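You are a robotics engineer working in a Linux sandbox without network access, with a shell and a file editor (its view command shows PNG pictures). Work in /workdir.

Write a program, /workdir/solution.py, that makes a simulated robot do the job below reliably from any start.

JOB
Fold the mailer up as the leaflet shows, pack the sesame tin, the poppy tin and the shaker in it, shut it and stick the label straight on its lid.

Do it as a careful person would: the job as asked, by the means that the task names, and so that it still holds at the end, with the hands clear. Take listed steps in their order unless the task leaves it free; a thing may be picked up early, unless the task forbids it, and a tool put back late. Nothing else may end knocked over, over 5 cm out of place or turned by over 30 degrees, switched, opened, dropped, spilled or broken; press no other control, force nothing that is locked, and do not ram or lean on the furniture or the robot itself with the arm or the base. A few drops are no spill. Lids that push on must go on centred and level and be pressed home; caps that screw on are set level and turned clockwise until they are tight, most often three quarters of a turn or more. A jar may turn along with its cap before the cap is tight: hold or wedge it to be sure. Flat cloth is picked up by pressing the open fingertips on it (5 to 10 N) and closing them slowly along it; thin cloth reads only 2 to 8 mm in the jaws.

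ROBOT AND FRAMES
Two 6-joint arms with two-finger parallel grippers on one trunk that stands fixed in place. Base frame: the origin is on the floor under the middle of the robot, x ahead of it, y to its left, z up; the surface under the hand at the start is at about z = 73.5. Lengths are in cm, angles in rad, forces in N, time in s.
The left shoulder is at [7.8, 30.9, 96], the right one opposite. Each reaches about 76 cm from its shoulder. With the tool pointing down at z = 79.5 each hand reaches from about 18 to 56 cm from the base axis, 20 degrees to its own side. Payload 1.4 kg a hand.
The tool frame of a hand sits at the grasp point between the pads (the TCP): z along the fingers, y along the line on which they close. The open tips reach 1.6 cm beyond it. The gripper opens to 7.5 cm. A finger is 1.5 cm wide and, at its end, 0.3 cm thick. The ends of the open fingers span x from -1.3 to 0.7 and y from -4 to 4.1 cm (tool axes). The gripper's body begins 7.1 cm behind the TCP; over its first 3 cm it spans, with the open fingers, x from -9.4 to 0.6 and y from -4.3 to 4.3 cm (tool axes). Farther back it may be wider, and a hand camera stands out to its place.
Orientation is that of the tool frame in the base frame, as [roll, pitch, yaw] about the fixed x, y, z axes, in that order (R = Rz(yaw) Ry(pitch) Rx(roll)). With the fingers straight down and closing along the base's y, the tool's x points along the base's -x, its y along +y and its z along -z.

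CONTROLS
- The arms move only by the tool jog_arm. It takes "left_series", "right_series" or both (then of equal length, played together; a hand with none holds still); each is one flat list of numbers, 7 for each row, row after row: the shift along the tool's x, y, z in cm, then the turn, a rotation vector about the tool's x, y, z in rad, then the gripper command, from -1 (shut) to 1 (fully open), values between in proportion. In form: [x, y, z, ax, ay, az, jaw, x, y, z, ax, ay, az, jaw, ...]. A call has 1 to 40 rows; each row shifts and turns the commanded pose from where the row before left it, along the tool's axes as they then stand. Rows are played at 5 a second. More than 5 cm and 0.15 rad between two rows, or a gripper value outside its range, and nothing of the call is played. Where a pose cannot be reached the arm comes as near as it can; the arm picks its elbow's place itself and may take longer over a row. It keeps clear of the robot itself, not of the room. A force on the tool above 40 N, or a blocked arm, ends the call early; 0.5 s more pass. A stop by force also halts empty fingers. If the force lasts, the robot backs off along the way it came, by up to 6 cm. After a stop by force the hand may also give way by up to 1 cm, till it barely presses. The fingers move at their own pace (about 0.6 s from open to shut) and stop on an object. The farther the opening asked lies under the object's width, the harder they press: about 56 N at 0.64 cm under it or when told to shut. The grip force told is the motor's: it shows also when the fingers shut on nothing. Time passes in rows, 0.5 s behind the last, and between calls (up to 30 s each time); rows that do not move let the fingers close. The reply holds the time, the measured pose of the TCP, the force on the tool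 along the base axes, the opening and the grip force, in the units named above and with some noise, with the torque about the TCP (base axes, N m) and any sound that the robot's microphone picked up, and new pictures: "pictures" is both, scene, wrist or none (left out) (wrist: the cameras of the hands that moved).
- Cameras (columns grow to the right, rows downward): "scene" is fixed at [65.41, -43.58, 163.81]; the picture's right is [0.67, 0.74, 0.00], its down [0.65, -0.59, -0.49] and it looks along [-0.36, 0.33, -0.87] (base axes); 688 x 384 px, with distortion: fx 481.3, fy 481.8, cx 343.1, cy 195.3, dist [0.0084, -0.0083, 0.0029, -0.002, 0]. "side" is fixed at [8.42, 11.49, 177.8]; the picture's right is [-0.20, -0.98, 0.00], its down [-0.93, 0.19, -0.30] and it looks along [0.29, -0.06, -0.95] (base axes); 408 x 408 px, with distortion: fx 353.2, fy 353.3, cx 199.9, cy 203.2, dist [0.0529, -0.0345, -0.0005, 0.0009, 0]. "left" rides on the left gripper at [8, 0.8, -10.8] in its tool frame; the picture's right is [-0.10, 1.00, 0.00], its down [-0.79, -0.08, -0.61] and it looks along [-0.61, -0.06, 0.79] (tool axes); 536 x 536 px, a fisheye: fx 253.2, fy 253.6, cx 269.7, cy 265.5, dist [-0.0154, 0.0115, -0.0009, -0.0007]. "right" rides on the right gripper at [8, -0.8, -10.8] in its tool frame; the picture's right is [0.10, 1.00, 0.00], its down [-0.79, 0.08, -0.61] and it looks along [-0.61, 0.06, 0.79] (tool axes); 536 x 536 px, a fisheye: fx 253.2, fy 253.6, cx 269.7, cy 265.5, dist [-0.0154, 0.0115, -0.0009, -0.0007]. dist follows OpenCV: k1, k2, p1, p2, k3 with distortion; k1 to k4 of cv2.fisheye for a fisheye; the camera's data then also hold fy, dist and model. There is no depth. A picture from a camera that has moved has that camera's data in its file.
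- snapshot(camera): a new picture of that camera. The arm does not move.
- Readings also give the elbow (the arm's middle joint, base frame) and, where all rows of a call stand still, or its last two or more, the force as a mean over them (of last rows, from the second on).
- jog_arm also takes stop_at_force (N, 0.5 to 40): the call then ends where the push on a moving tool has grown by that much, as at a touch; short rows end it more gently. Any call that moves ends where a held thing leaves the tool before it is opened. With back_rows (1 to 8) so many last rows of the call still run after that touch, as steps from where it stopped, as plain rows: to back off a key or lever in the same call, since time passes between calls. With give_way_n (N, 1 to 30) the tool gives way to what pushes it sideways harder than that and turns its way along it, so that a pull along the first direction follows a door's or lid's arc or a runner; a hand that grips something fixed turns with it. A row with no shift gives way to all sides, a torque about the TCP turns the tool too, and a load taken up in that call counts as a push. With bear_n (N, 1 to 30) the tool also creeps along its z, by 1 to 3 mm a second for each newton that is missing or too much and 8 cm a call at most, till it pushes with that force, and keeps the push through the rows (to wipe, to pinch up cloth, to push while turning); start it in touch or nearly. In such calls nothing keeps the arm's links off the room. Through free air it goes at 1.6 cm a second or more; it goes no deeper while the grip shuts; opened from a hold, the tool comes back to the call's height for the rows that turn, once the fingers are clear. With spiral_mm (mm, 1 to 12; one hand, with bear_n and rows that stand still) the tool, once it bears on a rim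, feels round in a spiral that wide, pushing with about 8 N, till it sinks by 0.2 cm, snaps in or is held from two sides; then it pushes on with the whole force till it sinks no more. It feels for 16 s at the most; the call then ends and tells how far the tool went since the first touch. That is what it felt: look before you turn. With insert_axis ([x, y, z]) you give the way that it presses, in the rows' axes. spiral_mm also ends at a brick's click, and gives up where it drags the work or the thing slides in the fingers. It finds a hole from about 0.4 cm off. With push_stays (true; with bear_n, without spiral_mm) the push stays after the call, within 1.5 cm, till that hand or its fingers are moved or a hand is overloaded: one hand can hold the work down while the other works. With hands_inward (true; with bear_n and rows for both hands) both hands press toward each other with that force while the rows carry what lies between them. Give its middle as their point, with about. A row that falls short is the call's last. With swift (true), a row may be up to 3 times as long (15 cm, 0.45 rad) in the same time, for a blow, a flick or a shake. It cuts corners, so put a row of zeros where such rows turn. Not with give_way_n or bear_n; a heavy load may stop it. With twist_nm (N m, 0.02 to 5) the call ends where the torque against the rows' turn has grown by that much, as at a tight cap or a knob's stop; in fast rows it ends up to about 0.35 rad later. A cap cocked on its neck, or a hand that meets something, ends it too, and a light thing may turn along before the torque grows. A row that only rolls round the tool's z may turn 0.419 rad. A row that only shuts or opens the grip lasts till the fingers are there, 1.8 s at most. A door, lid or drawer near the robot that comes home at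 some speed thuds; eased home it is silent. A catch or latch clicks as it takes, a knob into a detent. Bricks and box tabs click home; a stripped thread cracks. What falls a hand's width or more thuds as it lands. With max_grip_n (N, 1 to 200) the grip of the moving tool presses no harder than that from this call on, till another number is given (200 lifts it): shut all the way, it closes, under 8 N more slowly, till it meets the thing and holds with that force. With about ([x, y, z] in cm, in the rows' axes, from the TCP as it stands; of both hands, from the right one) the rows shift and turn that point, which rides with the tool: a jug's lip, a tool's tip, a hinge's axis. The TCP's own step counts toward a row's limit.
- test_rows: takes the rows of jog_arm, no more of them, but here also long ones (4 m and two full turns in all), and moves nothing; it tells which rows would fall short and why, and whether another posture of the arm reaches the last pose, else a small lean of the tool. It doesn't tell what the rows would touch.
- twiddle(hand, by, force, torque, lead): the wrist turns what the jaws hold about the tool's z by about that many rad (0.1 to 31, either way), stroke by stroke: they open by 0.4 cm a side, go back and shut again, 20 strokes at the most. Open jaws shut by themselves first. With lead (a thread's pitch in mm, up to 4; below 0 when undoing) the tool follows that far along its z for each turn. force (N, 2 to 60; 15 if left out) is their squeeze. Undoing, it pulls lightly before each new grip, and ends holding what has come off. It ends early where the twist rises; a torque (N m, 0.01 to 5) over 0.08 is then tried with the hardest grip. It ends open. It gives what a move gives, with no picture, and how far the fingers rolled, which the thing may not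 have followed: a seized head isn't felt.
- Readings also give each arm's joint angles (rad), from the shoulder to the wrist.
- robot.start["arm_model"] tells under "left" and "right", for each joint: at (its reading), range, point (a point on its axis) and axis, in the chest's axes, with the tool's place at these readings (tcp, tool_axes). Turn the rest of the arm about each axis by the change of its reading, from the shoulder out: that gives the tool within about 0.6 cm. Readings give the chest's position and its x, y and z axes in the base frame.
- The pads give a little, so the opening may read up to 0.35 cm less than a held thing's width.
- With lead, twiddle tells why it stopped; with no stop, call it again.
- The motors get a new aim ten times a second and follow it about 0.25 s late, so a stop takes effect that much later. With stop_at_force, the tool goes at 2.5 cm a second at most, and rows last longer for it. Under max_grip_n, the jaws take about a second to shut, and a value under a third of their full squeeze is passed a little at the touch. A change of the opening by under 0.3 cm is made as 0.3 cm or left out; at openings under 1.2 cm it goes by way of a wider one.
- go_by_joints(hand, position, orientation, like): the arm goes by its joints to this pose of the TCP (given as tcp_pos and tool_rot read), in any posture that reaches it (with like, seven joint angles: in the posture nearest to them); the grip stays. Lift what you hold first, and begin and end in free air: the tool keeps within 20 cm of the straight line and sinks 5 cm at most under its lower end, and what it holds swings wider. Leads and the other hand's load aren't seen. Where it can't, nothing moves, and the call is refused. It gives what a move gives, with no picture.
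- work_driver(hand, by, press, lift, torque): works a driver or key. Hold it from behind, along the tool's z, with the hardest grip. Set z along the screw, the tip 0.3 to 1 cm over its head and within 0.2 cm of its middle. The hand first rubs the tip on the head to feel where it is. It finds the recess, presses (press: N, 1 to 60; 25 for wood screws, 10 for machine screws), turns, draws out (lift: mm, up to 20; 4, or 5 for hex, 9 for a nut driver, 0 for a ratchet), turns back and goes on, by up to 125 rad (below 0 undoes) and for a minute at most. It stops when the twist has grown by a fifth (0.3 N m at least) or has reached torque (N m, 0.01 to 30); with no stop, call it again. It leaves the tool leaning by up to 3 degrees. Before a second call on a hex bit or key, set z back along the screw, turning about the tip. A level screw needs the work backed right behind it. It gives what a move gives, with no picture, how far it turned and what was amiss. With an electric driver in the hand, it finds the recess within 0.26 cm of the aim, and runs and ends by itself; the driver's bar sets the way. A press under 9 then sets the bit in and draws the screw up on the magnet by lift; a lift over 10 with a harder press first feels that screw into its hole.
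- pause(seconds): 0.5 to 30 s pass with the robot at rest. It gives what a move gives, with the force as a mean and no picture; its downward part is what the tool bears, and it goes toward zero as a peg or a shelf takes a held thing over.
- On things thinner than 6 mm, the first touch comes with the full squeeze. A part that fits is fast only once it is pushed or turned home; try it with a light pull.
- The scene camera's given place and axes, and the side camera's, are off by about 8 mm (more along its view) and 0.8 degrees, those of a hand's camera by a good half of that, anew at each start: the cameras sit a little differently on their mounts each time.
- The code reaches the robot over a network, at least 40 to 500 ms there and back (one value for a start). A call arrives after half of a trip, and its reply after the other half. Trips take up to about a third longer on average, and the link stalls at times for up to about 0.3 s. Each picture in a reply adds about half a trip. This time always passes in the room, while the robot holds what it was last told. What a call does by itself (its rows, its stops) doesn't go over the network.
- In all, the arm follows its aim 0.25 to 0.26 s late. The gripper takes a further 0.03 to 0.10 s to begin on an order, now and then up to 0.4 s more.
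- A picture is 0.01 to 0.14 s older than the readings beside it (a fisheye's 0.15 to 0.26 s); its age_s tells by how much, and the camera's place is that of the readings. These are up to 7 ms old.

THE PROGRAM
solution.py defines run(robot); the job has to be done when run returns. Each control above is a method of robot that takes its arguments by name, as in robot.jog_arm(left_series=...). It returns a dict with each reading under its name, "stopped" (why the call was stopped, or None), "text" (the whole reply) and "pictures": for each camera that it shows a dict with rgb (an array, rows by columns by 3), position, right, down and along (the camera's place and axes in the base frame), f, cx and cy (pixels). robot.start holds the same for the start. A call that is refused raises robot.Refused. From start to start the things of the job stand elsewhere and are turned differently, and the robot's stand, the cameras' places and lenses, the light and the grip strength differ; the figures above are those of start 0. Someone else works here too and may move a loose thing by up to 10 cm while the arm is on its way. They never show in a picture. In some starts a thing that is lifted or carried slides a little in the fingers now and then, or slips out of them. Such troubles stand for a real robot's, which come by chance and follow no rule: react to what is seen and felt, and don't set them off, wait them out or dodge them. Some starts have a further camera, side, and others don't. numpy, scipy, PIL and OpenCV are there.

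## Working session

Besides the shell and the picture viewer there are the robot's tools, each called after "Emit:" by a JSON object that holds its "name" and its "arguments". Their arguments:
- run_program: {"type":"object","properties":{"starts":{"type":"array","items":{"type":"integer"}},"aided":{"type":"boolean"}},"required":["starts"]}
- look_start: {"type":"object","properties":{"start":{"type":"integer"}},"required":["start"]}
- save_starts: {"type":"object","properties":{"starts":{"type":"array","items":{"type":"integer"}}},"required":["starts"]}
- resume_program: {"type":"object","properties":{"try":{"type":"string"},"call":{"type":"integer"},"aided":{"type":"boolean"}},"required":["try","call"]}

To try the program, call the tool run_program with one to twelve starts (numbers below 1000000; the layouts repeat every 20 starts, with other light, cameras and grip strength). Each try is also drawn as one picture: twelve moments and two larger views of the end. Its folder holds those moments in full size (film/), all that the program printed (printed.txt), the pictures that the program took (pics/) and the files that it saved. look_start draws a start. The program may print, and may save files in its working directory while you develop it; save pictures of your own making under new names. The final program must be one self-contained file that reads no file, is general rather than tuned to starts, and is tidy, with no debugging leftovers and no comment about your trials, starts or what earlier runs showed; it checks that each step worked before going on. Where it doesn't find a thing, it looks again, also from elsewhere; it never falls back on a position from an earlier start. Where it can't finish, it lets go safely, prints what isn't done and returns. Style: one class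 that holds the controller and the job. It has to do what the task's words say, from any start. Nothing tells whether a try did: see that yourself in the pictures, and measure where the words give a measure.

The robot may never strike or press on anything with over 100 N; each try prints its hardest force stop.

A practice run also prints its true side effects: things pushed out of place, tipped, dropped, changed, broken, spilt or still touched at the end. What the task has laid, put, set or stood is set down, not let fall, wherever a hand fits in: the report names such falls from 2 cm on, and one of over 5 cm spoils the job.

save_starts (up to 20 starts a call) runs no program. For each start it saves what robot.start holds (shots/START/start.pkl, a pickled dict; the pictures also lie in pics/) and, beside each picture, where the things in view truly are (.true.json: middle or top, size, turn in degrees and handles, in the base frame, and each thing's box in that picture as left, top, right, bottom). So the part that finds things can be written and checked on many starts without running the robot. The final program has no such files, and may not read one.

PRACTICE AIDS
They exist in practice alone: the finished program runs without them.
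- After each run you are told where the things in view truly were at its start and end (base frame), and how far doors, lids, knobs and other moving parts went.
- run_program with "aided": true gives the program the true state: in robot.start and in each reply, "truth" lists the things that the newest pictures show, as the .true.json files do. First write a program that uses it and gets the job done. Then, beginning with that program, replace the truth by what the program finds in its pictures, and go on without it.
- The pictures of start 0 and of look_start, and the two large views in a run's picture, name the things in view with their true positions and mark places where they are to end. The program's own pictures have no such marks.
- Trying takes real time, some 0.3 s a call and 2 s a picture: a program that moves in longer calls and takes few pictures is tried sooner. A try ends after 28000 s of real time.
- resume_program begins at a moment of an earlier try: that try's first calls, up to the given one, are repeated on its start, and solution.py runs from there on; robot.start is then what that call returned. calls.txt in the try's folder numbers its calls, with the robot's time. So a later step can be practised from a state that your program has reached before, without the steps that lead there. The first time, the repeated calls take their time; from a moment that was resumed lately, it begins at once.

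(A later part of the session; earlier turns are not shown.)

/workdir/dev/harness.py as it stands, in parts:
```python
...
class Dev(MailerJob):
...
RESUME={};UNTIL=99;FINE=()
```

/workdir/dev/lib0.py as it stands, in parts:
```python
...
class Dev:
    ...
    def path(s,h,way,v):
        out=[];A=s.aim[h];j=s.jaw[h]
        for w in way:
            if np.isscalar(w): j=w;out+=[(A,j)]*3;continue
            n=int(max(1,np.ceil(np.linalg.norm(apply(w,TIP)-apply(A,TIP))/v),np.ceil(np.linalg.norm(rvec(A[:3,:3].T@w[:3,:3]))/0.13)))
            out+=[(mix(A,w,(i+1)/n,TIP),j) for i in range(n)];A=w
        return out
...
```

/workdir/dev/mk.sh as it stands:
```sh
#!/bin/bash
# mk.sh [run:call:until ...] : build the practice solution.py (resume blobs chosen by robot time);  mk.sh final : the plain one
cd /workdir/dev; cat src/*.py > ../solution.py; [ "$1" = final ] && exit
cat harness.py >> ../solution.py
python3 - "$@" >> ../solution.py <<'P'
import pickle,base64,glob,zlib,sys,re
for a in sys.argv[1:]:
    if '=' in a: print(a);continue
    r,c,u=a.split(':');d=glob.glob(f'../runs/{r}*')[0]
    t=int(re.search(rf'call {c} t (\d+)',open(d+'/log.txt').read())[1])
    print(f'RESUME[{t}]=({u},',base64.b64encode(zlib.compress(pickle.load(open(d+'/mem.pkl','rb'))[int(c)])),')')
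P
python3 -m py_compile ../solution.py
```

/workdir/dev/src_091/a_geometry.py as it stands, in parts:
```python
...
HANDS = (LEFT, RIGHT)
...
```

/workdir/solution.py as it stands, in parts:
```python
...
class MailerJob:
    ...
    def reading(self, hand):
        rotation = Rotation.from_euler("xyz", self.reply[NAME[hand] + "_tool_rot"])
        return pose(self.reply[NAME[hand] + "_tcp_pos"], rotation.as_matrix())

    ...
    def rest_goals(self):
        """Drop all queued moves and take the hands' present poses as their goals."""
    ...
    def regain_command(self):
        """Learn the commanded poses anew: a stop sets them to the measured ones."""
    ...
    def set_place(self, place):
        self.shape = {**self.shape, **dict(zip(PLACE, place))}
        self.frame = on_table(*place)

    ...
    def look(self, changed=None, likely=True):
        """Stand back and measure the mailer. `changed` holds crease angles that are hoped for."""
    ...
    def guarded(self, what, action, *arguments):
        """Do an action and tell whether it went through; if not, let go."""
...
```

```bash
cd /workdir/dev; sed -n 1,300p src/d_control.py; sed -n 391,450p src/d_control.py; cat harness.py
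```

```text
def finger(width, side=1):
    """The tip of one finger in the tool's frame, with the jaws open by `width`."""
    return np.array([0, side * width / 2, TIP[2]])


def hinge(point, rotation):
    """The motion that turns about a point."""
    return pose(point - rotation @ point, rotation)


class MailerJob:
    """Controller and job. Steps are written for the left side; `self.side` mirrors them."""

    def __init__(self, robot):
        self.robot = robot
        self.reply = robot.start
        self.errors = dict.fromkeys(HANDS, ERROR_MEAN)
        self.command = {hand: self.reading(hand) for hand in HANDS}
        self.lag, self.trims = dict.fromkeys(HANDS, np.zeros(6)), 0
        self.goal, self.moves = {}, []
        self.rest_goals()
        self.side, self.frame = 1, on_table(0, 0)
        self.rehearsal = None
        self.attempt = 0
        self.shape, self.loose, self.felt = dict(FLAT), {}, set()
        self.clicks = 0
        self.scene_pose = None
        self.views = {}
        self.goods, self.packed = {}, {}
        self.carried, self.trail = None, []
        self.label, self.leaflet, self.table = None, None, None

    # ------------------------------------------------------------ readings

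    def reading(self, hand):
        rotation = Rotation.from_euler("xyz", self.reply[NAME[hand] + "_tool_rot"])
        return pose(self.reply[NAME[hand] + "_tcp_pos"], rotation.as_matrix())

    def true_pose(self, hand):
        """Where a tool truly is: its reading, with the arm's errors and its give under load."""
        joints = solve_arm(hand, self.reading(hand))[0]
        strain = solve_arm(hand, self.command[hand])[0] - joints
        give = FLEX * (strain - np.clip(strain, -STICTION, STICTION))
        return true_tool(hand, joints - give, self.errors[hand])

    def opening(self, hand):
        return self.reply[NAME[hand * self.side] + "_width"]

    def miss(self, hand):
        """How far a hand's contact point has stayed from its goal, along u, v and z."""
        if self.rehearsal is not None:
            return np.zeros(3)
        goal = self.goal[hand * self.side]
        offset = apply(self.true_pose(hand * self.side), goal.contact) - apply(goal.tool, goal.contact)
        return offset @ self.frame[:3, :3] * [1, self.side, 1]

    def angle(self, panel):
        return self.shape[panel, self.side]

    def holds(self, condition):
        """In a rehearsal, all goes as hoped."""
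        return condition or self.rehearsal is not None

    def require(self, condition, trouble):
        if not self.holds(condition):
            raise RuntimeError(trouble)

    def feel(self, creases, condition, trouble):
        """Note that creases were felt to fold; if they weren't, the action has failed."""
        self.require(condition, trouble)
        if self.rehearsal is None:
            self.felt.update(creases)

    # ------------------------------------------------------------ moving

    def rest_goals(self):
        """Drop all queued moves and take the hands' present poses as their goals."""
        for hand in HANDS:
            width = self.reply[NAME[hand] + "_width"]
            if self.reply[NAME[hand] + "_grasp_force"] > 3:
                width = max(0, width - 1.5)
            self.goal[hand] = SimpleNamespace(tool=self.true_pose(hand), width=width,
                                              force=np.zeros(3), contact=TIP, speed=3)
        self.reached, self.moves = dict(self.goal), []

    def to(self, hand, point=None, rotation=None, width=None, force=(0, 0, 0), contact=None,
           speed=3, together=False):
        """Queue a move that brings the tool's `contact` point to `point`, pushing with `force`.

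        What is left out stays as it was, but for the force. The speed is in cm per row.
        """
        hand *= self.side
        last, mirror = self.goal[hand], np.diag([1., self.side, 1])
        axes = self.frame[:3, :3] @ mirror
        contact = last.contact if contact is None else mirror @ contact
        rotation = last.tool[:3, :3] if rotation is None else axes @ rotation @ mirror
        point = apply(last.tool, contact) if point is None else axes @ point + self.frame[:3, 3]
        self.goal[hand] = SimpleNamespace(
            tool=pose(point - rotation @ contact, rotation), force=axes @ force, contact=contact,
            width=last.width if width is None else width, speed=speed)
        if not together:
            self.moves.append({})
        self.moves[-1][hand] = self.goal[hand]

    def both(self, *arguments, **options):
        """Queue a move of the left hand and its mirror image for the right one."""
        for together in (False, True):
            self.to(LEFT, *arguments, together=together, **options)
            self.side = -self.side

    def wait(self, rows):
        self.moves += [{} for _ in range(rows)]

    def jaws(self, hand, width):
        self.wait(1)
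        self.to(hand, width=width)
        self.wait(3)

    def take_rows(self, stride=1):
        """Cut the queued moves into rows, each with a goal for every hand that takes part."""
        hands = {hand for move in self.moves for hand in move} or HANDS
        now, rows = {hand: self.reached[hand] for hand in hands}, []
        for move in self.moves:
            count = 1
            for hand, end in move.items():
                start = now[hand]
                path = apply(end.tool, end.contact) - apply(start.tool, end.contact)
                turn = rotvec(start.tool[:3, :3].T @ end.tool[:3, :3])
                count = max(count, np.linalg.norm(path) / end.speed, np.linalg.norm(turn) / .12,
                            np.linalg.norm(end.force - start.force) / min(7, 8 * end.speed),
                            abs(end.width - start.width) / 2.5)
            for share in np.linspace(0, 1, int(np.ceil(count / stride - 1e-6)) + 1)[1:]:
                rows.append({**now, **{hand: SimpleNamespace(
                    tool=blend(now[hand].tool, end.tool, share, end.contact), contact=end.contact,
                    width=now[hand].width * (1 - share) + end.width * share, speed=3,
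                    force=now[hand].force * (1 - share) + end.force * share)
                    for hand, end in move.items()}})
            now.update(move)
        self.moves = []
        return rows

    def joint_commands(self, hand, goals, shift=np.eye(4)):
        """True joint angles for goals, and what the soft, offset joints must be told for them."""
        tools = pose(-arm_shift(hand, self.errors[hand])) @ shift @ np.array([goal.tool for goal in goals])
        joints, room = solve_arm(hand, tools)
        points = apply(tools, [goal.contact for goal in goals])
        load = torques(hand, *links(hand, joints)[:2], points,
                       np.array([goal.force for goal in goals]) @ shift[:3, :3].T)
        offset = load / STIFFNESS * (1 + FLEX) - joint_error(hand, joints, self.errors[hand])
        return joints, joints + offset, room

    def encode(self, hand, goals):
        """The rows of jog_arm for a hand's goals."""
        joints, commands, _ = self.joint_commands(hand, [self.reached[hand]] + goals)
        series = []
        for goal, step, command in zip(goals, np.diff(joints, axis=0), commands[1:]):
            self.lag[hand] = np.clip(self.lag[hand] + 1.5 * step, -STICTION, STICTION)
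            command = np.clip(command + .7 * self.lag[hand], JOINT_RANGE[0] + .02, JOINT_RANGE[1] - .02)
            target = forward(hand, command)
            change = np.linalg.solve(self.command[hand], target)
            series.append([*change[:3, 3], *rotvec(change[:3, :3]), min(1, goal.width / 3.75 - 1)])
            self.command[hand], self.reached[hand] = target, goal
        return np.round(series, 5)

    def send(self, series, **options):
        swift = any(np.linalg.norm(rows[:, :3], axis=1).max() > 4.99
                    or np.linalg.norm(rows[:, 3:6], axis=1).max() > .149 for rows in series.values())
        self.reply = self.robot.jog_arm(
            **{NAME[hand] + "_series": rows.ravel().tolist() for hand, rows in series.items()},
            **options, **({"swift": True} if swift else {}))
        self.clicks += self.reply["text"].count("click")

    def play(self, pictures="none", **options):
        """Carry out the queued moves."""
        if self.rehearsal is not None:
            for row in self.take_rows(stride=4):
                self.rehearsal.rows.append({**self.rehearsal.rows[-1], **row})
            self.note_card()
            self.reached = dict(self.goal)
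            return
        rows = self.take_rows()
        while rows:
            batch, before = rows[:40], dict(self.command)
            try:
                self.send({hand: self.encode(hand, [row[hand] for row in batch]) for hand in batch[0]},
                          pictures=pictures if len(rows) <= 40 else "none", **options)
            except self.robot.Refused as refusal:
                self.command = before
                self.rest_goals()
                raise RuntimeError(f"a move was refused: {refusal}") from None
            text, goals = self.reply["text"], dict(self.goal)
            trouble = self.reply["stopped"] or ("a pose was out of reach" if "out of reach" in text else None)
            if trouble:
                self.regain_command()
            if self.carried:
                self.trail += [row[LEFT] for row in batch if LEFT in row]
                self.check_carried()
            if "left the tool" in text:
                # Card that yields in the jaws is reported like this; the move goes on.
                done = max(1, min(len(rows), int(re.search(r"in row (\d+)", text)[1])) - 1)
                self.goal, self.moves = goals, [{**goals, **row} for row in rows[done:]]
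                rows = self.take_rows()
            else:
                self.require(not trouble, trouble)
                rows = rows[40:]

    def regain_command(self):
        """Learn the commanded poses anew: a stop sets them to the measured ones."""
        for hand in HANDS * 3:
            if not self.reply["stopped"]:
                jaw = min(1, self.reached[hand].width / 3.75 - 1)
                rows = np.array([[0, 0, step, 0, 0, 0, jaw] for step in (-.5, -.5, -.5, .5, .5, .5)])
                with suppress(self.robot.Refused):
                    self.send({hand: rows}, stop_at_force=.5)
        self.command, self.trims = {hand: self.reading(hand) for hand in HANDS}, 1
        self.rest_goals()

    def trim_command(self):
        """With both hands in free air, refine the commanded poses, which the robot doesn't tell."""
        self.trims += 1
        if self.trims <= 12:
            for hand in HANDS:
                settled = forward(hand, solve_arm(hand, self.reading(hand))[0] + .7 * self.lag[hand])
                gap = np.linalg.norm(settled[:3, 3] - self.command[hand][:3, 3])
                trust = .8 if gap > .7 else 1 / (self.trims + 1)
                self.command[hand] = blend(self.command[hand], settled, trust)

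    def let_go(self):
        """Take what is carried back the way it came, open the jaws and draw the hands away."""
        self.rest_goals()
        if self.carried:
            passed = cKDTree([goal.tool[:3, 3] for goal in self.trail]).query(self.goal[LEFT].tool[:3, 3])[1]
            self.moves = [{LEFT: goal} for goal in self.trail[passed::-1]]
            self.goal[LEFT], self.carried = self.trail[0], None
            with suppress(RuntimeError):
                self.play()
        side, frame = self.side, self.frame
        self.side, self.frame = 1, np.eye(4)
        for hand in HANDS:
            self.to(hand, width=min(7.5, self.opening(hand) + 2), contact=TIP, together=hand == RIGHT)
        self.wait(3)
        for hand in HANDS:
            tool = self.goal[hand].tool
            back = np.clip(TABLE + 17 - tool[2, 3], 2, 10)
            x, y, z = apply(tool, -back * Z)
            outward = np.clip(18 - hand * (y - self.shape["y"]), 0, 14)
            aside = [max(x, 28), y + hand * outward, max(z, TABLE + 13)]
            for point, share in ((apply(tool, -.3 * back * Z), 0), ([x, y, z], 0), (aside, .4)):
                self.to(hand, point, blend(tool, pose(rotation=aim(0, 5)), share)[:3, :3])
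                for _ in range(12):
                    if self.trunk_room(hand, [self.goal[hand]]) < 1.5:
                        self.goal[hand].tool[0, 3] += 1
        self.side, self.frame = side, frame
        with suppress(RuntimeError):
            self.play(max_grip_n=200)

    # ------------------------------------------------------------ looking

    def photograph(self):
        """Finish the queued moves and take pictures with both hands and the scene camera."""
        self.moves.append(dict(self.goal))
        self.wait(2)
        self.play(pictures="both")
        if self.rehearsal is not None:
            return
        self.views = {}
        for name, picture in self.reply["pictures"].items():
            if name in NAME.values():
                hand = LEFT if name == "left" else RIGHT
                view = self.views[hand] = make_view(picture)
                view.hand, view.joints = hand, solve_arm(hand, self.reading(hand))[0]
                view.mount = np.linalg.solve(self.reading(hand), view.pose)
                view.pose = self.true_pose(hand) @ camera_mount(view.mount, self.errors[hand])
            elif name == "scene":
                view = self.views[name] = make_view(picture)
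                view.pose = view.pose if self.scene_pose is None else self.scene_pose

    def place(self):
        return np.array([self.shape[key] for key in PLACE])

    def set_place(self, place):
        self.shape = {**self.shape, **dict(zip(PLACE, place))}
        self.frame = on_table(*place)

    def stand_back(self, height=14):
        """Queue the move to where both hands see the whole mailer."""
        x, y, _ = self.place()
        self.frame = on_table(np.clip(x - 3, 33, 42), np.clip(y, -6, 16))
        self.both([0, 20, height], aim(0, np.interp(x, [30, 42], [-3, 20])), 7, contact=TIP)
        self.set_place(self.place())

    def keep_away(self, hand, v=24, **options):
        """Queue the move that takes an idle hand out of the mailer's way."""
        self.to(hand, [-2, v * hand, 15], aim(-self.shape["yaw"] * self.side, 5), 7, contact=TIP, **options)

    def search_blank(self, views):
        """The flat blank's shape, with no idea of its place beforehand."""
        spread = dict(x=4, y=4, yaw=12)
        fits = []
        for y in (-12, 0, 12):
    def measure(self, spread, guesses=({},)):
        """Fit the mailer's place and the creases named in `spread` to the newest pictures."""
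        views = [view for name, view in self.views.items() if name in HANDS or self.scene_pose is not None]
        spread = {"x": 2.5, "y": 2.5, "yaw": 8, **spread}
        fits = []
        for guess in guesses:
            expected = {**self.shape, **guess}
            for start in (expected, search_shape(views, expected, spread)):
                fit = refine_shape(views, start, spread, expected)
                fits.append((coverage(views, fit.shape) - 30 * len(fits), fit))
        return max(fits, key=lambda fit: fit[0])[1]

    def gauge(self, angle, *guesses):
        """Measure an angle while the hands stay where they are; the first guess is hoped for."""
        self.shape = {**self.shape, **guesses[0]}
        self.photograph()
        if self.rehearsal is None:
            self.shape = self.measure({angle: 10}, guesses).shape
            self.set_place(self.place())
        return self.shape[angle]

    def confirm(self, follow=False, creases=()):
        """Check that the mailer lies as it did; with `follow`, take up its small shifts."""
        self.photograph()
        if self.rehearsal is None:
            fit = self.measure(dict.fromkeys(creases, 8))
            self.require(fit.points > 50 and fit.share > .45, "the mailer doesn't lie as it should")
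            place = np.array([fit.shape[key] for key in PLACE])
            moved = np.linalg.norm((place - self.place()) * [1, 1, .15])
            if follow or moved > 1.5:
                self.shape = fit.shape
                self.set_place(place)
            self.require(moved < (3 if follow else 1.5), "the mailer has moved")

    def look(self, changed=None, likely=True):
        """Stand back and measure the mailer. `changed` holds crease angles that are hoped for."""
        changed = changed or {}
        spread = {**self.loose, **dict.fromkeys(changed, 15), **dict.fromkeys(self.felt, .3)}
        self.loose = dict.fromkeys(spread, 4)
        halfway = {key: (self.shape[key] + angle) / 2 for key, angle in changed.items()}
        guesses = [changed, halfway, {}][::1 if likely else -1] if changed else [{}]
        for height in (14, 18, 16):
            self.stand_back(height)
            if not self.guarded("stand back", self.photograph):
                continue
            self.trim_command()
            fit = self.measure(spread, guesses)
            if fit.points > 80 and fit.share > .7:
                self.shape = fit.shape
                self.set_place(self.place())
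                self.find_goods([self.views[LEFT]], list(self.goods))
                return
            x, y, yaw = self.place()
            guesses = [{**guess, "x": x + dx, "y": y + dy, "yaw": yaw + turn} for guess in guesses[:3]
                       for dx, dy, turn in ((0, 0, 0), (0, 0, 30), (0, 0, -30), (7, 0, 0), (-7, 0, 0))]
        raise RuntimeError("the mailer wasn't recognised")

    # ------------------------------------------------------------ planning

    def rehearse(self, action, *arguments):


# ======== practice harness ========
import pickle,time,traceback,base64,zlib
np.set_printoptions(precision=1,suppress=True,linewidth=220)
TN={'front':'front wall','back':'back wall','lid':'lid','flap':'tuck flap',**{(k,s):NAME[s]+' '+n for s in HANDS for k,n in(('front ear',)*2,('back ear',)*2,('outer','outer wall'),('top','wall top'),('inner','inner wall'),('wing','lid wing'))}}
SH={k:''.join(w[0] for w in n.split()).upper() for k,n in TN.items()}
class Dev(MailerJob):
    def __init__(s,robot):
        super().__init__(robot);s.n=0;s.k=0;s.tr={};s._f=open('log.txt','w');s._keep=[];s._calls=[];s._mem={};s._t=time.time()
        s.note(robot.start)
    def log(s,*a): print(*a,file=s._f,flush=True)
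    def note(s,r):
        A={}
        for t in r.get('truth') or []:
            if t['name']=='mailer': A['M']=(*t['centre'][:2],(t['yaw']+270)%360-180,t['tilt'])
            elif 'now' in t: A[''.join(w[0] for w in t['name'].split()[1:]).upper()]=int(round(t['now']))
            elif 'centre' in t: A[t['name'].replace(' ','')[:6]]=(*t['centre'],*([t['yaw']+90] if 'label' in t['name'] else []),t['tilt'])
        o=[f'{k}={v}'.replace(' ','').replace('.0,',',').replace('.0)',')') for k,v in sorted(A.items()) if np.max(abs(np.subtract(s.tr.get('_'+k,0),v)))>(1.5 if np.isscalar(v) else .15) and not s.tr.update({'_'+k:v})];s.tr.update(A);s.fresh=set(A);return o
    def send(s,series,**k):
        super().send(series,**k);s.n+=1;r=s.reply
        tag=[f.name for f in traceback.extract_stack() if f.name not in('send','play','photograph')][-1]
        extra=[l.replace('out of reach, approached as far as the arm can','SHORT')[:110] for l in r['text'].split('\n') if l and not l.startswith(('left_','right_','chest','time','stops so')) and 'allow' not in l]
        o=[]
        if r['stopped']: extra+=[str(r[NAME[h]+'_wrist_force']) for h in series]
        for h in series:
            g=s.reached[h];I=np.linalg.inv(s.frame);p=apply(I@s.true_pose(h),g.contact);o+=[NAME[h][0],p,'e',p-apply(I@g.tool,g.contact),'w',round(r[NAME[h]+'_width'],1)]
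        s._calls.append({h:(s.command[h],s.reading(h),s.lag[h],s.reached[h].force,r[NAME[h]+'_width']) for h in series})
        s.log(s.n,tag,*(['!!']+extra if extra else []),*o,*s.note(r))
    def to(s,*a,together=False,**k):
        if FINE and ('again' not in FINE or s.attempt) and not together and s.moves and s.rehearsal is None and any(f.name in FINE for f in traceback.extract_stack()): s.play(pictures='both' if 'pics' in FINE else 'none')
        super().to(*a,together=together,**k)
    def photograph(s):
        super().photograph()
        if s.rehearsal is None: s._keep.append(dict(n=s.n,shape=dict(s.shape),tr=dict(s.tr),fresh=s.fresh,pose={k:v.pose for k,v in s.views.items()},cmd=dict(s.command),reply={**s.reply,'pictures':{k:{**p,'rgb':cv2.imencode('.jpg',p['rgb'],[1,97])[1]} for k,p in s.reply['pictures'].items()}}))
    def measure(s,spread,guesses=({},)):
        f=super().measure(spread,guesses);s._keep[-1].update(fit=f.shape,spread=spread,guesses=guesses);p=np.array([f.shape[k] for k in PLACE])
        s.log('  SEE',f.points,round(f.share,2),p,*(['err',p-s.tr['M'][:3]] if 'M' in s.fresh else []),*[f"{SH.get(k,k)}={f.shape[k]:.0f}/{s.tr.get(SH.get(k),'')}{'' if SH.get(k) in s.fresh else '?'}" for k in spread if spread[k]>5 or abs(f.shape[k]-s.shape[k])>5]);return f
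    def best_place(s,script,usual):
        c,p=super().best_place(script,usual);s.log('  PLACE',p,round(c,1),np.minimum(9,s.margins(script,on_table(*p)@np.linalg.inv(script.frame))[0]));return c,p
    def survey(s):
        super().survey();s.log('  CAL',s.errors[1],s.errors[-1]);s.log('  FOUND',s.place(),*s.goods.values(),s.label,s.leaflet[:2,3],round(bearing(s.leaflet[:,0])),s.scene_pose is not None,'TRUE',*[s.tr.get(k,())[:n] for k,n in(('M',3),('sesame',2),('poppyt',2),('shaker',2),('label',4))])
    def find_feeder(s,views):
        r=super().find_feeder(views)
        if r and len(views)==1: s.log('  SEE label',s.label,s.tr.get('label'))
        return r
    def take_label(s,grip):
        super().take_label(grip)
        if s.rehearsal is None and 'label' in s.tr:
            s.log('  REACH',apply(np.linalg.inv(pose(apply(s.true_pose(RIGHT),TIP),s.frame[:3,:3]@ry(s.tr['label'][4]))),s.tr['label'][:3]),s.tr['label'][3:],grip[:,2]*10)
            if UNTIL==15.5: raise SystemExit
    def label_is_on(s):
        s.log('  SEE label',*[np.array(find_label(s.views[h],around(s.place(),14),WALL)) for h in HANDS],s.tr.get('label'));return super().label_is_on()
    def guarded(s,what,action,*a):
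        if s.attempt and action==s.make_room and s.n not in s._mem:
            s._mem[s.n]=pickle.dumps({**{k:v for k,v in s.__dict__.items() if k[0]!='_' and k not in('robot','reply','views')},'side':1});s.log('  AGAIN call',s.n,'t',round(s.reply['time']))
        def act(*a):
            try: action(*a);s.play()
            except RuntimeError as e: s.log('  FAIL',what,e);raise
        return super().guarded(what,act,*a)
    def run(s):
        try:
            S=s.steps()
            while s.k<min(len(S),UNTIL):
                what,step=S[s.k];s._mem[s.n]=pickle.dumps({k:v for k,v in s.__dict__.items() if k[0]!='_' and k not in('robot','reply','views')})
                s.log('==',s.k,what,'call',s.n,'t',round(s.reply['time']),round(time.time()-s._t));step();s.k+=1
            s.log('== END',s.n,round(s.reply['time']),round(time.time()-s._t))
        except (RuntimeError,SystemExit) as e: s.log('== GAVE UP',e)
        except Exception: s.log('== CRASH',traceback.format_exc()[-1500:])
        finally: pickle.dump(s._calls,open('calls.pkl','wb'));pickle.dump(s._keep,open('keep.pkl','wb'));pickle.dump(s._mem,open('mem.pkl','wb'))
def run(robot):
    d=Dev(robot)
    global UNTIL
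    if RESUME and robot.start['time']>5:
        UNTIL,b=RESUME[min(RESUME,key=lambda t:abs(t-robot.start['time']))];d.__dict__.update(pickle.loads(zlib.decompress(base64.b64decode(b))))
    d.run()
RESUME={};UNTIL=99;FINE=()
```

```bash
cd /workdir/dev; python - <<'P'
import cv2,numpy as np
d='/workdir/runs/091_start1000/pics/'
names=['090_left','092_left','106_left','106_right','122_left','122_right','185_left','185_right']
ims=[]
for n in names:
    im=cv2.imread(d+n+'.png')
    if 'left' in n: c=im[110:330,0:330]
    else: c=im[110:330,206:536]
    c=cv2.resize(c,None,fx=2,fy=2,interpolation=cv2.INTER_CUBIC);cv2.putText(c,n,(5,20),0,.7,(0,255,255),2);ims.append(c)
cv2.imwrite('/tmp/m.png',np.vstack([np.hstack(ims[i:i+2]) for i in range(0,8,2)]))
P
./mk.sh UNTIL=11; tail -2 ../solution.py
```

```text
RESUME={};UNTIL=99;FINE=()
UNTIL=11
```

View /tmp/m.png

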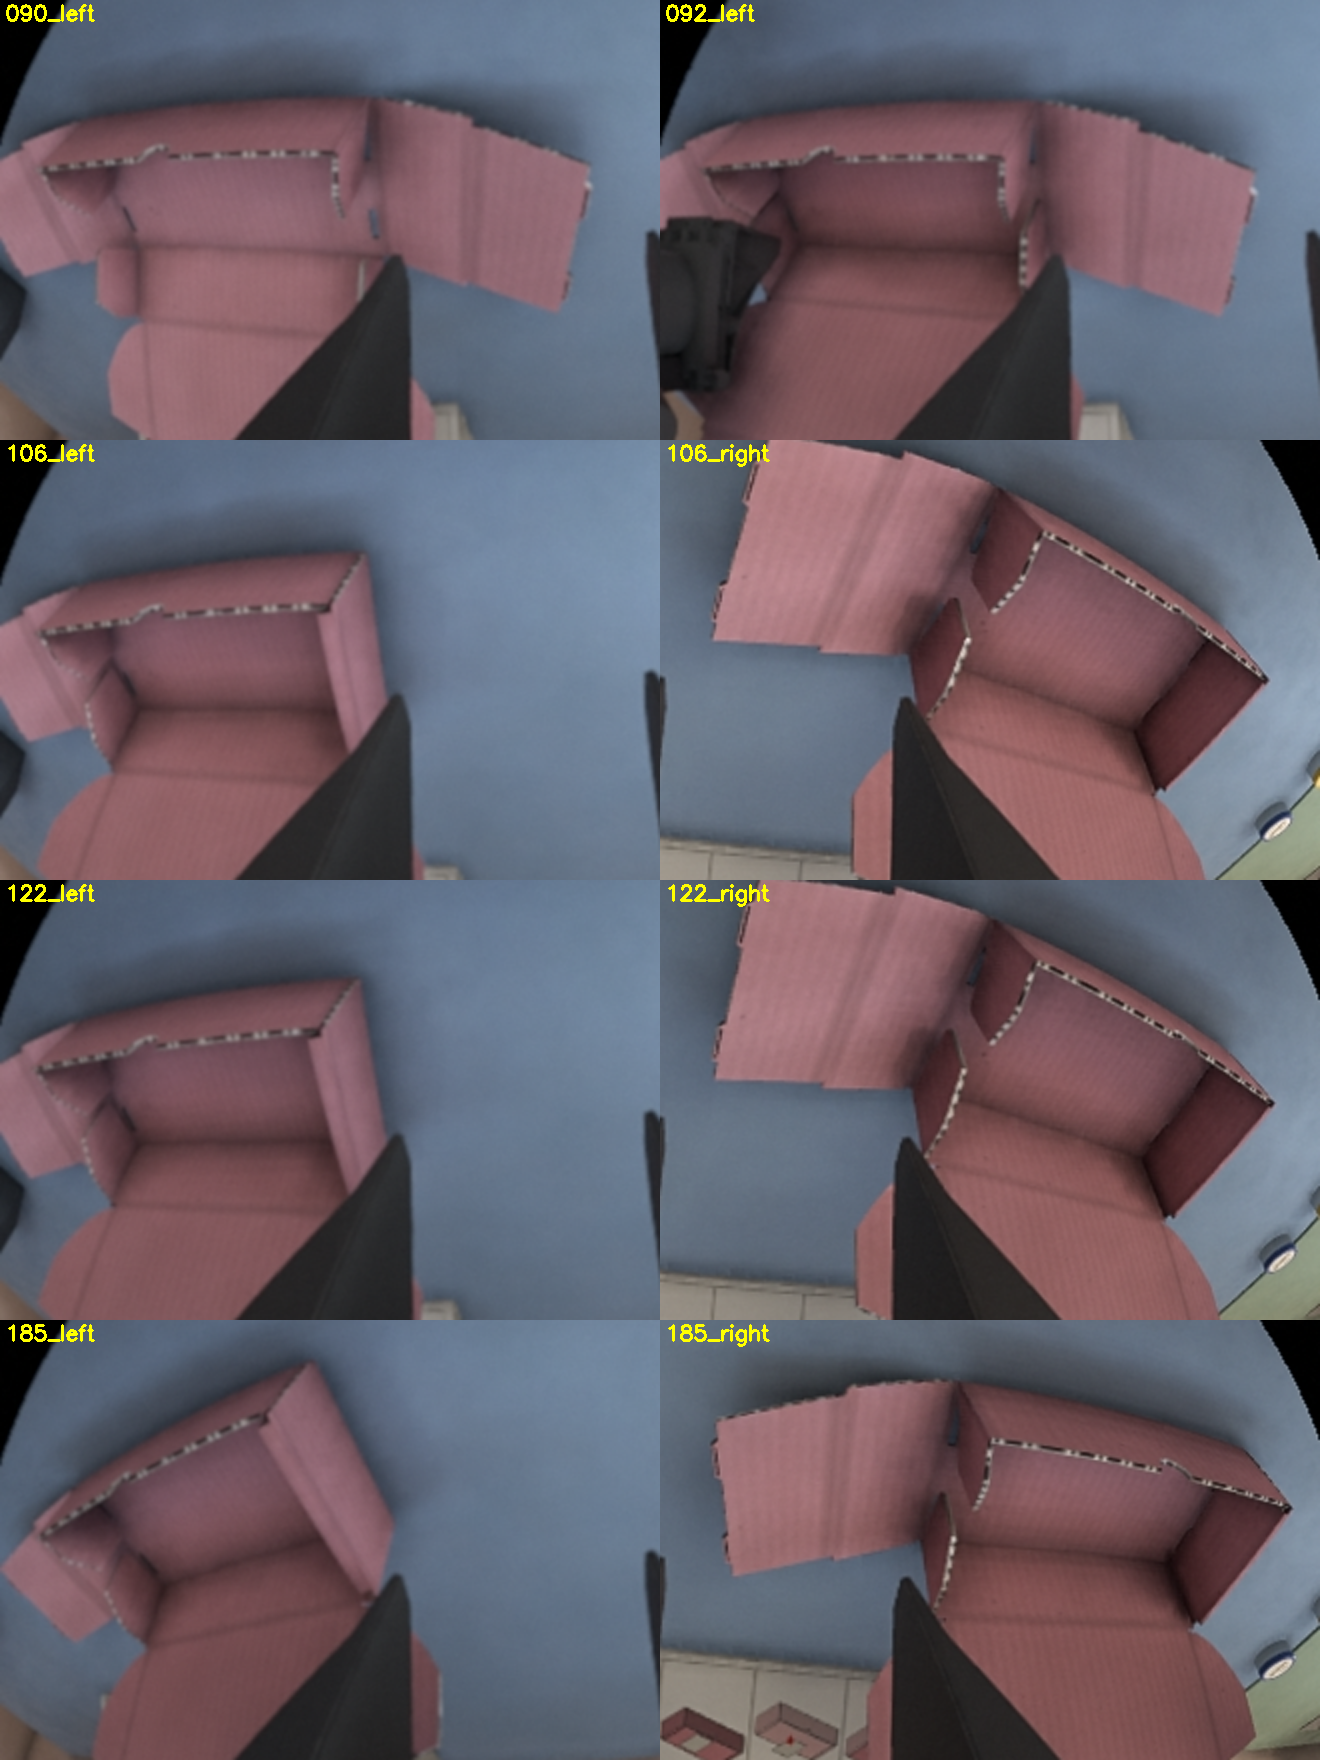

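Emit:
{"name": "run_program", "arguments": {"starts": [1000,1020], "aided": true}}

```text
start 1000: the program ran to its end; ended at 499 s after 96 calls; force stops 0; side effects: none; picture: runs/092_start1000/film.png
truly, at the start (base frame, cm): mailer middle [27.8, -11.0, 73.6], turned -102.0 degrees; sesame tin middle [54.9, 8.4, 74.7], turned 28.0 degrees; mailer inside top [28.2, -11.1, 73.8], turned -102.0 degrees; poppy tin middle [47.6, 31.8, 74.7], turned 169.0 degrees; shaker middle [45.6, 5.2, 75.2], turned -57.0 degrees; label middle [36.1, -40.3, 81.0], turned -63.0 degrees; mailer right back ear middle [33.4, -25.5, 73.6], turned to 0.0 degrees (shut 90.0, open 0.0); mailer back wall middle [36.2, -12.8, 73.6], turned to -0.0 degrees (shut 90.0, open 0.0); mailer right outer wall middle [25.0, -24.5, 73.6], turned to 0.0 degrees (shut 90.0, open 0.0); mailer right lid wing middle [42.1, -26.1, 73.6], turned to 0.0 degrees (shut 90.0, open 0.0); mailer lid middle [44.4, -14.5, 73.6], turned to -0.0 degrees (shut 90.0, open 0.0); mailer right wall top middle [24.3, -27.7, 73.6], turned to 0.0 degrees (shut 90.0, open 0.0); mailer right inner wall middle [23.7, -30.8, 73.6], turned to 0.0 degrees (shut 90.0, open 0.0); label feeder middle [39.5, -38.6, 77.2], turned -63.0 degrees; mailer right front ear middle [16.9, -22.0, 73.6], turned to -0.0 degrees (shut 90.0, open 0.0); mailer front wall middle [19.5, -9.3, 73.6], turned to 0.0 degrees (shut 90.0, open 0.0)
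truly, at the end (base frame, cm): mailer middle [41.7, 3.7, 73.6], turned -96.0 degrees; sesame tin middle [53.9, 49.3, 74.7], turned 74.0 degrees; mailer inside top [42.1, 3.7, 73.8], turned -96.0 degrees; poppy tin middle [43.4, 49.5, 74.7], turned -165.0 degrees; shaker middle [33.3, 49.5, 75.2], turned 11.0 degrees; label middle [36.1, -40.3, 81.0], turned -63.0 degrees; mailer right lid wing middle [46.2, -8.6, 85.0], turned to 0.3 degrees (shut 90.0, open 0.0); mailer right wall top middle [40.6, -6.7, 79.5], turned to 82.2 degrees (shut 90.0, open 0.0); mailer left wall top middle [42.7, 14.2, 79.5], turned to 81.6 degrees (shut 90.0, open 0.0); mailer left lid wing middle [48.5, 14.9, 85.0], turned to 0.2 degrees (shut 90.0, open 0.0); mailer left front ear middle [39.5, 14.5, 76.4], turned to 89.6 degrees (shut 90.0, open 0.0); mailer right outer wall middle [40.6, -7.1, 76.6], turned to 89.6 degrees (shut 90.0, open 0.0); mailer right front ear middle [37.5, -6.4, 76.4], turned to 89.5 degrees (shut 90.0, open 0.0); mailer right inner wall middle [40.7, -6.4, 76.7], turned to 97.0 degrees (shut 90.0, open 0.0); mailer left outer wall middle [42.7, 14.5, 76.6], turned to 89.6 degrees (shut 90.0, open 0.0); mailer left inner wall middle [42.7, 13.8, 76.7], turned to 97.6 degrees (shut 90.0, open 0.0)
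truly, parts that move: mailer right back ear turns from 90 (shut) to 0 (open) degrees: 0 at the start, 0 to 91.4 on the way, 89.5 at the end; mailer back wall turns from 90 (shut) to 0 (open) degrees: -0 at the start, -0 to 92.4 on the way, 89.9 at the end; mailer right outer wall turns from 90 (shut) to 0 (open) degrees: 0 at the start, 0 to 90 on the way, 89.6 at the end; mailer right lid wing turns from 90 (shut) to 0 (open) degrees: 0 at the start, 0 to 0.3 on the way, 0.3 at the end; mailer lid turns from 90 (shut) to 0 (open) degrees: -0 at the start, -0.6 to 0.7 on the way, -0.6 at the end; mailer right wall top turns from 90 (shut) to 0 (open) degrees: 0 at the start, 0 to 90.4 on the way, 82.2 at the end; mailer right inner wall turns from 90 (shut) to 0 (open) degrees: 0 at the start, 0 to 111.1 on the way, 97 at the end; mailer right front ear turns from 90 (shut) to 0 (open) degrees: -0 at the start, -52.5 to 172.1 on the way, 89.5 at the end

start 1020: the program ran to its end; ended at 562 s after 115 calls; force stops 0; side effects: none; picture: runs/092_start1020/film.png
truly, at the start (base frame, cm): mailer middle [27.8, -11.0, 73.6], turned -102.0 degrees; sesame tin middle [54.9, 8.4, 74.7], turned 28.0 degrees; mailer inside top [28.2, -11.1, 73.8], turned -102.0 degrees; poppy tin middle [47.6, 31.8, 74.7], turned 169.0 degrees; shaker middle [45.6, 5.2, 75.2], turned -57.0 degrees; label middle [36.1, -40.3, 81.0], turned -63.0 degrees; mailer back wall middle [36.2, -12.8, 73.6], turned to -0.0 degrees (shut 90.0, open 0.0); mailer right back ear middle [33.4, -25.5, 73.6], turned to 0.0 degrees (shut 90.0, open 0.0); mailer lid middle [44.4, -14.5, 73.6], turned to -0.0 degrees (shut 90.0, open 0.0); mailer right lid wing middle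 [42.1, -26.1, 73.6], turned to 0.0 degrees (shut 90.0, open 0.0); mailer right outer wall middle [25.0, -24.5, 73.6], turned to 0.0 degrees (shut 90.0, open 0.0); mailer right wall top middle [24.3, -27.7, 73.6], turned to 0.0 degrees (shut 90.0, open 0.0); mailer tuck flap middle [52.3, -16.1, 73.6], turned to -0.0 degrees (shut 90.0, open 0.0); label feeder middle [39.5, -38.6, 77.2], turned -63.0 degrees; mailer right inner wall middle [23.7, -30.8, 73.6], turned to 0.0 degrees (shut 90.0, open 0.0); mailer left back ear middle [38.7, 0.0, 73.6], turned to 0.0 degrees (shut 90.0, open 0.0)
truly, at the end (base frame, cm): mailer middle [41.6, 6.1, 73.6], turned -95.0 degrees; sesame tin middle [53.9, 49.3, 74.7], turned 74.0 degrees; mailer inside top [42.0, 6.0, 73.8], turned -95.0 degrees; poppy tin middle [43.5, 49.4, 74.7], turned -166.0 degrees; shaker middle [33.6, 49.9, 75.2], turned 19.0 degrees; label middle [36.1, -40.3, 81.0], turned -63.0 degrees; mailer right lid wing middle [46.4, -6.2, 85.0], turned to 0.2 degrees (shut 90.0, open 0.0); mailer right wall top middle [40.6, -4.4, 79.5], turned to 82.7 degrees (shut 90.0, open 0.0); mailer left lid wing middle [48.6, 17.3, 85.0], turned to 0.5 degrees (shut 90.0, open 0.0); mailer left wall top middle [42.6, 16.6, 79.5], turned to 82.5 degrees (shut 90.0, open 0.0); mailer right outer wall middle [40.6, -4.7, 76.6], turned to 89.6 degrees (shut 90.0, open 0.0); mailer right front ear middle [37.4, -4.1, 76.4], turned to 89.5 degrees (shut 90.0, open 0.0); mailer right inner wall middle [40.6, -4.0, 76.7], turned to 96.6 degrees (shut 90.0, open 0.0); mailer left front ear middle [39.4, 16.8, 76.4], turned to 89.6 degrees (shut 90.0, open 0.0); mailer left outer wall middle [42.6, 16.9, 76.6], turned to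 89.6 degrees (shut 90.0, open 0.0); mailer right back ear middle [43.8, -4.7, 76.5], turned to 89.5 degrees (shut 90.0, open 0.0)
truly, parts that move: mailer back wall turns from 90 (shut) to 0 (open) degrees: -0 at the start, -0 to 92.4 on the way, 87.9 at the end; mailer right back ear turns from 90 (shut) to 0 (open) degrees: 0 at the start, 0 to 91.4 on the way, 89.5 at the end; mailer lid turns from 90 (shut) to 0 (open) degrees: -0 at the start, -0.6 to 0.1 on the way, -0.6 at the end; mailer right lid wing turns from 90 (shut) to 0 (open) degrees: 0 at the start, 0 to 0.3 on the way, 0.2 at the end; mailer right outer wall turns from 90 (shut) to 0 (open) degrees: 0 at the start, 0 to 90.1 on the way, 89.6 at the end; mailer right wall top turns from 90 (shut) to 0 (open) degrees: 0 at the start, 0 to 91.8 on the way, 82.7 at the end; mailer tuck flap turns from 90 (shut) to 0 (open) degrees: -0 at the start, -0 to -0 on the way, -0 at the end; mailer right inner wall turns from 90 (shut) to 0 (open) degrees: 0 at the start, 0 to 111.2 on the way, 96.6 at the end
While trying to set the shaker aside: the shaker has moved
While trying to crease the front wall: the front wall wasn't pressed down
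While trying to crease the front wall: the front wall was missed
```

```bash
cd /workdir/dev; W=170 ./sh.py 092:1000 9-10; echo; G='seat_tabs' W=120 ./sh.py 084 9-10 | awk '/####/{printf "\n%s ",$2;next}{s=$0; c=(s~/click/)?"C":""; match(s,/[LR]WT=[0-9]+/); w=substr(s,RSTART,RLENGTH); match(s,/w[0-9.]+/); printf "%s%s(%s) ",w,c,substr(s,RSTART+1,RLENGTH-1)}'; echo; grep -n "TIP =\|CARD\b.*=\|WALL\b.*=\|WIDTH\b.*=\|ATTEMPTS =" src/a_geometry.py | head; sed -n '/^PANELS/,/^$/p' src/a_geometry.py | head -40
```

```text
#### 092_start1000
== 9 roll the left side wall call 77 t 401 752 | P[42 4 -6]
78 confirm | S311 .89 [0 0 -.3]
79 hold_front rw0.2 M=(34.8,4.3,-10,0)
80 act M=(41.7,3.9,-6,0) | S418 .95 [.1 -.1 -.4] | P[41.8 3.8 -6.4]
81 confirm BW=42 | S348 .91 [.1 -.1 0]
82 confirm rw0.2 BW=90 M=(41.7,3.9,-7,0) | S277 .86 [0 -.1 .5] BW=90/90
83 seat_tabs LBE=91 LFE=101 LIW=9 LOW=90 LWT=87 M=(41.6,3.8,-6,0)
84 seat_tabs le[.6 -.1 .2]w0.8 LFE=90 LIW=110 LWT=70 M=(41.6,3.6,-6,0)
85 seat_tabs !! heard: click, click lw0.9 LIW=98 LWT=82
86 roll_side_wall
87 act M=(41.7,3.8,-5,0)
88 act | S417 .93 [.2 0 -.4]
== 10 roll the right side wall call 88 t 460 897 | P[41.9 3.8 -5.4]
89 confirm le[-.4 0 -.6]w4.0 | S450 .95 [.1 -.1 -.2]
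90 confirm le[-.3 -.2 -.5]w0.9 M=(41.6,3.5,-5,0) | S393 .94 [.2 0 -.5]
91 seat_tabs M=(41.6,3.6,-6,0) RIW=8 ROW=90 RWT=90
92 seat_tabs re[.4 0 .5]w0.8 M=(41.6,3.7,-5,0) RFE=90 RIW=111 RWT=69
93 seat_tabs !! heard: click, click rw0.9 RIW=98 RWT=83
94 roll_side_wall
95 act M=(41.7,3.7,-6,0)
96 act | S394 .95 [.3 .1 .3]
== END 96 498 988


084_start172 LWT=85() LWT=68(0.9) (0.9) LWT=71(0.8) LWT=80C(0.9) RWT=86() RWT=70(0.8) RWT=84C(0.9) 
084_start173 LWT=83() LWT=72(0.8) LWT=82C(0.9) RWT=85() RWT=74(0.8) RWT=83C(0.9) 
084_start174 LWT=86() LWT=70(0.8) LWT=83C(0.9) RWT=95() RWT=72(0.8) RWT=83C(0.9) 
084_start175 LWT=88() LWT=68(0.8) LWT=82C(0.9) RWT=80() RWT=72(0.8) RWT=83C(0.9) 
084_start181 LWT=84() LWT=74(0.9) LWT=82C(0.9) RWT=91() RWT=70(0.8) RWT=82C(0.9) 
084_start184 LWT=84() LWT=70(0.8) LWT=82C(0.9) RWT=92() () RWT=69(0.9) RWT=84C(0.9) 
084_start187 LWT=86() LWT=69(0.8) LWT=83C(0.9) RWT=88() RWT=69(0.8) RWT=84C(0.9) 
084_start188 LWT=93() LWT=70(0.8) LWT=82C(0.9) RWT=85() RWT=70(0.8) RWT=84C(0.9) 
084_start189 LWT=83() LWT=72(0.8) LWT=84C(0.9) RWT=90() RWT=71(0.8) RWT=84C(0.9) 
084_start190 LWT=86() LWT=72(0.8) LWT=82C(0.9) RWT=87() RWT=73(0.8) RWT=83C(0.9) 
084_start191 LWT=85() LWT=70(0.8) LWT=82C(0.9) RWT=85() RWT=72(0.8) RWT=82C(0.9) 
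084_start211 LWT=87() LWT=69(0.8) LWT=83C(0.9) RWT=86() RWT=70(0.8) RWT=84C(0.9) 
24:ATTEMPTS = 6
99:TIP = np.array([0, 0, 1.7])
194:CARD = .28                          # thickness
195:DEPTH, WIDTH = 5.65, 10.83          # half sizes of the base
197:WALL, LID = 5.8, 11.                # lengths of the walls and of the lid
PANELS = draw_blank()
RIM, RIM_DIRECTION, RIM_PANEL, RIM_CORNER = sample_outlines(PANELS)
RIM_STARTS = np.flatnonzero(np.diff(RIM_PANEL)) + 1
PLACE = ("x", "y", "yaw")
# A mailer's shape is a dict of its pose and the angle of each panel's crease. "tilt" lifts the
# base about the back crease and leaves the back wall as it stands.
FLAT = dict.fromkeys(PLACE + ("z", "roll", "tilt") + tuple(PANELS)[1:], 0.)
```

```bash
cd /workdir/dev; cat > x_head.py <<'P'

def setup(robot):
    d=Dev(robot);d.__dict__.update(pickle.loads(zlib.decompress(base64.b64decode(list(RESUME.values())[0][1]))))
    d.command={h:d.reading(h) for h in HANDS};d.rest_goals();d.reply={**d.reply,'stopped':None};d.regain_command()
    d.goods={'sesame tin':np.array([43.1,49.3]),'poppy tin':np.array([53.8,49.2]),'shaker':np.array([31.4,49.4])}
    d.shape.update({('outer',1):90,('top',1):75,('inner',1):104,'back':89,'front':89,('front ear',1):90});d.set_place([40.1,8.7,6])
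    d.look();d.look()
    return d
P
cat > x1.py <<'P'
def run(robot):
    global FINE
    d=setup(robot)
    d.side=1
    d.guarded('room',d.make_room,(42,8,0),d.roll_side_wall)
    FINE=('seat_tabs',)
    d.guarded('roll',d.roll_side_wall);d.side=1;d.look()
P
./mk.sh 092_start1000:77:11; cat x_head.py x1.py >> ../solution.py; python -m py_compile ../solution.py; python - <<'P'
import pickle,sys
sys.path.insert(0,'/workdir')
m=pickle.load(open('/workdir/runs/092_start1000/mem.pkl','rb'));print(pickle.loads(m[77])['goods'])
P
sed -n 190,262p src/a_geometry.py
```

```text
{'sesame tin': array([53.8, 49.4]), 'poppy tin': array([43.4, 49.4]), 'shaker': array([33.2, 49.6])}


# ---------------------------------------------------------------- the mailer

CARD = .28                          # thickness
DEPTH, WIDTH = 5.65, 10.83          # half sizes of the base
EAR, WING = 10.48, 9.73             # v of the ears' and the wings' creases
WALL, LID = 5.8, 11.                # lengths of the walls and of the lid
BACK_CREASE = np.array([DEPTH, 0, CARD / 2])
LID_CREASE = BACK_CREASE + WALL * Z


def draw_blank():
    """The flat blank as {panel: (parent, point on its crease, axis that folds it up, outline)}."""
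    def mirrored(half):
        return half + [(u, -v) for u, v in half[::-1]]

    def strip(inner, outer, half):
        return [(-half, inner), (half, inner), (half, outer), (-half, outer)]

    ear = [(5.9, EAR), (11.2, EAR), (11.15, 13.4), (9.75, 15.8), (6.1, 15.8)]
    panels = {
        "base": (None, (0, 0), Z, mirrored([(-DEPTH, WIDTH), (DEPTH, WIDTH)])),
        "front": ("base", (-DEPTH, 0), Y,
                  mirrored([(-DEPTH, EAR), (-11.4, EAR), (-11.4, 1.1), (-10.5, .5)])),
        "back": ("base", (DEPTH, 0), -Y, mirrored([(DEPTH, EAR), (11.45, EAR)])),
        "lid": ("back", (11.45, 0), -Y, mirrored([(11.45, WING), (22.45, WING)])),
        "flap": ("lid", (22.45, 0), -Y,
                 mirrored([(22.45, 9.32), (26.2, 9.2), (27.4, 8.6), (27.86, 7.4)])),
    }
    for side in HANDS:
        for name, parent, crease, outline in (
                ("front ear", "front", EAR, [(-u, v) for u, v in ear]),
                ("back ear", "back", EAR, ear),
                ("outer", "base", WIDTH, strip(WIDTH, 16.62, 5.8)),
                ("top", ("outer", side), 16.62, strip(16.62, 17.32, 5.4)),
                ("inner", ("top", side), 17.32,
                 [(v, u) for u, v in mirrored([(17.32, 5.35), (23, 5.15), (23, 4.1), (23.3, 3.9),
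                                               (23.3, 2.1), (23, 1.9)])]),
                ("wing", "lid", WING,
                 [(11.7, WING), (13, 12.3), (16.4, 14.7), (20.1, 14.7), (21.75, WING)])):
            panels[name, side] = (parent, (0, side * crease), side * X,
                                  [(u, side * v) for u, v in outline])
    return panels


def sample_outlines(panels, step=.7):
    """Points along all outlines: their place, direction, panel, and whether they are corners."""
    samples = []
    for index, (_, _, _, outline) in enumerate(panels.values()):
        corners = np.c_[outline, np.zeros(len(outline))]
        for start, end in zip(corners, np.roll(corners, -1, 0)):
            length = np.linalg.norm(end - start)
            samples += [(start + share * (end - start), (end - start) / length, index, share == 0)
                        for share in np.linspace(0, 1, int(length / step) + 1, endpoint=False)]
    return map(np.array, zip(*samples))


PANELS = draw_blank()
RIM, RIM_DIRECTION, RIM_PANEL, RIM_CORNER = sample_outlines(PANELS)
RIM_STARTS = np.flatnonzero(np.diff(RIM_PANEL)) + 1
PLACE = ("x", "y", "yaw")
# A mailer's shape is a dict of its pose and the angle of each panel's crease. "tilt" lifts the
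# base about the back crease and leaves the back wall as it stands.
FLAT = dict.fromkeys(PLACE + ("z", "roll", "tilt") + tuple(PANELS)[1:], 0.)


def panel_frames(shape):
    """For each panel, the motion that takes it from the flat blank's mid-plane into the room."""
    frames = {"base": pose([shape["x"], shape["y"], TABLE + CARD / 2 + shape["z"]], rz(shape["yaw"]))
              @ pose(DEPTH * X, ry(shape["tilt"]) @ rx(shape["roll"])) @ pose(-DEPTH * X)}
    for name, (parent, (u, v), axis, _) in PANELS.items():
        if parent:
```

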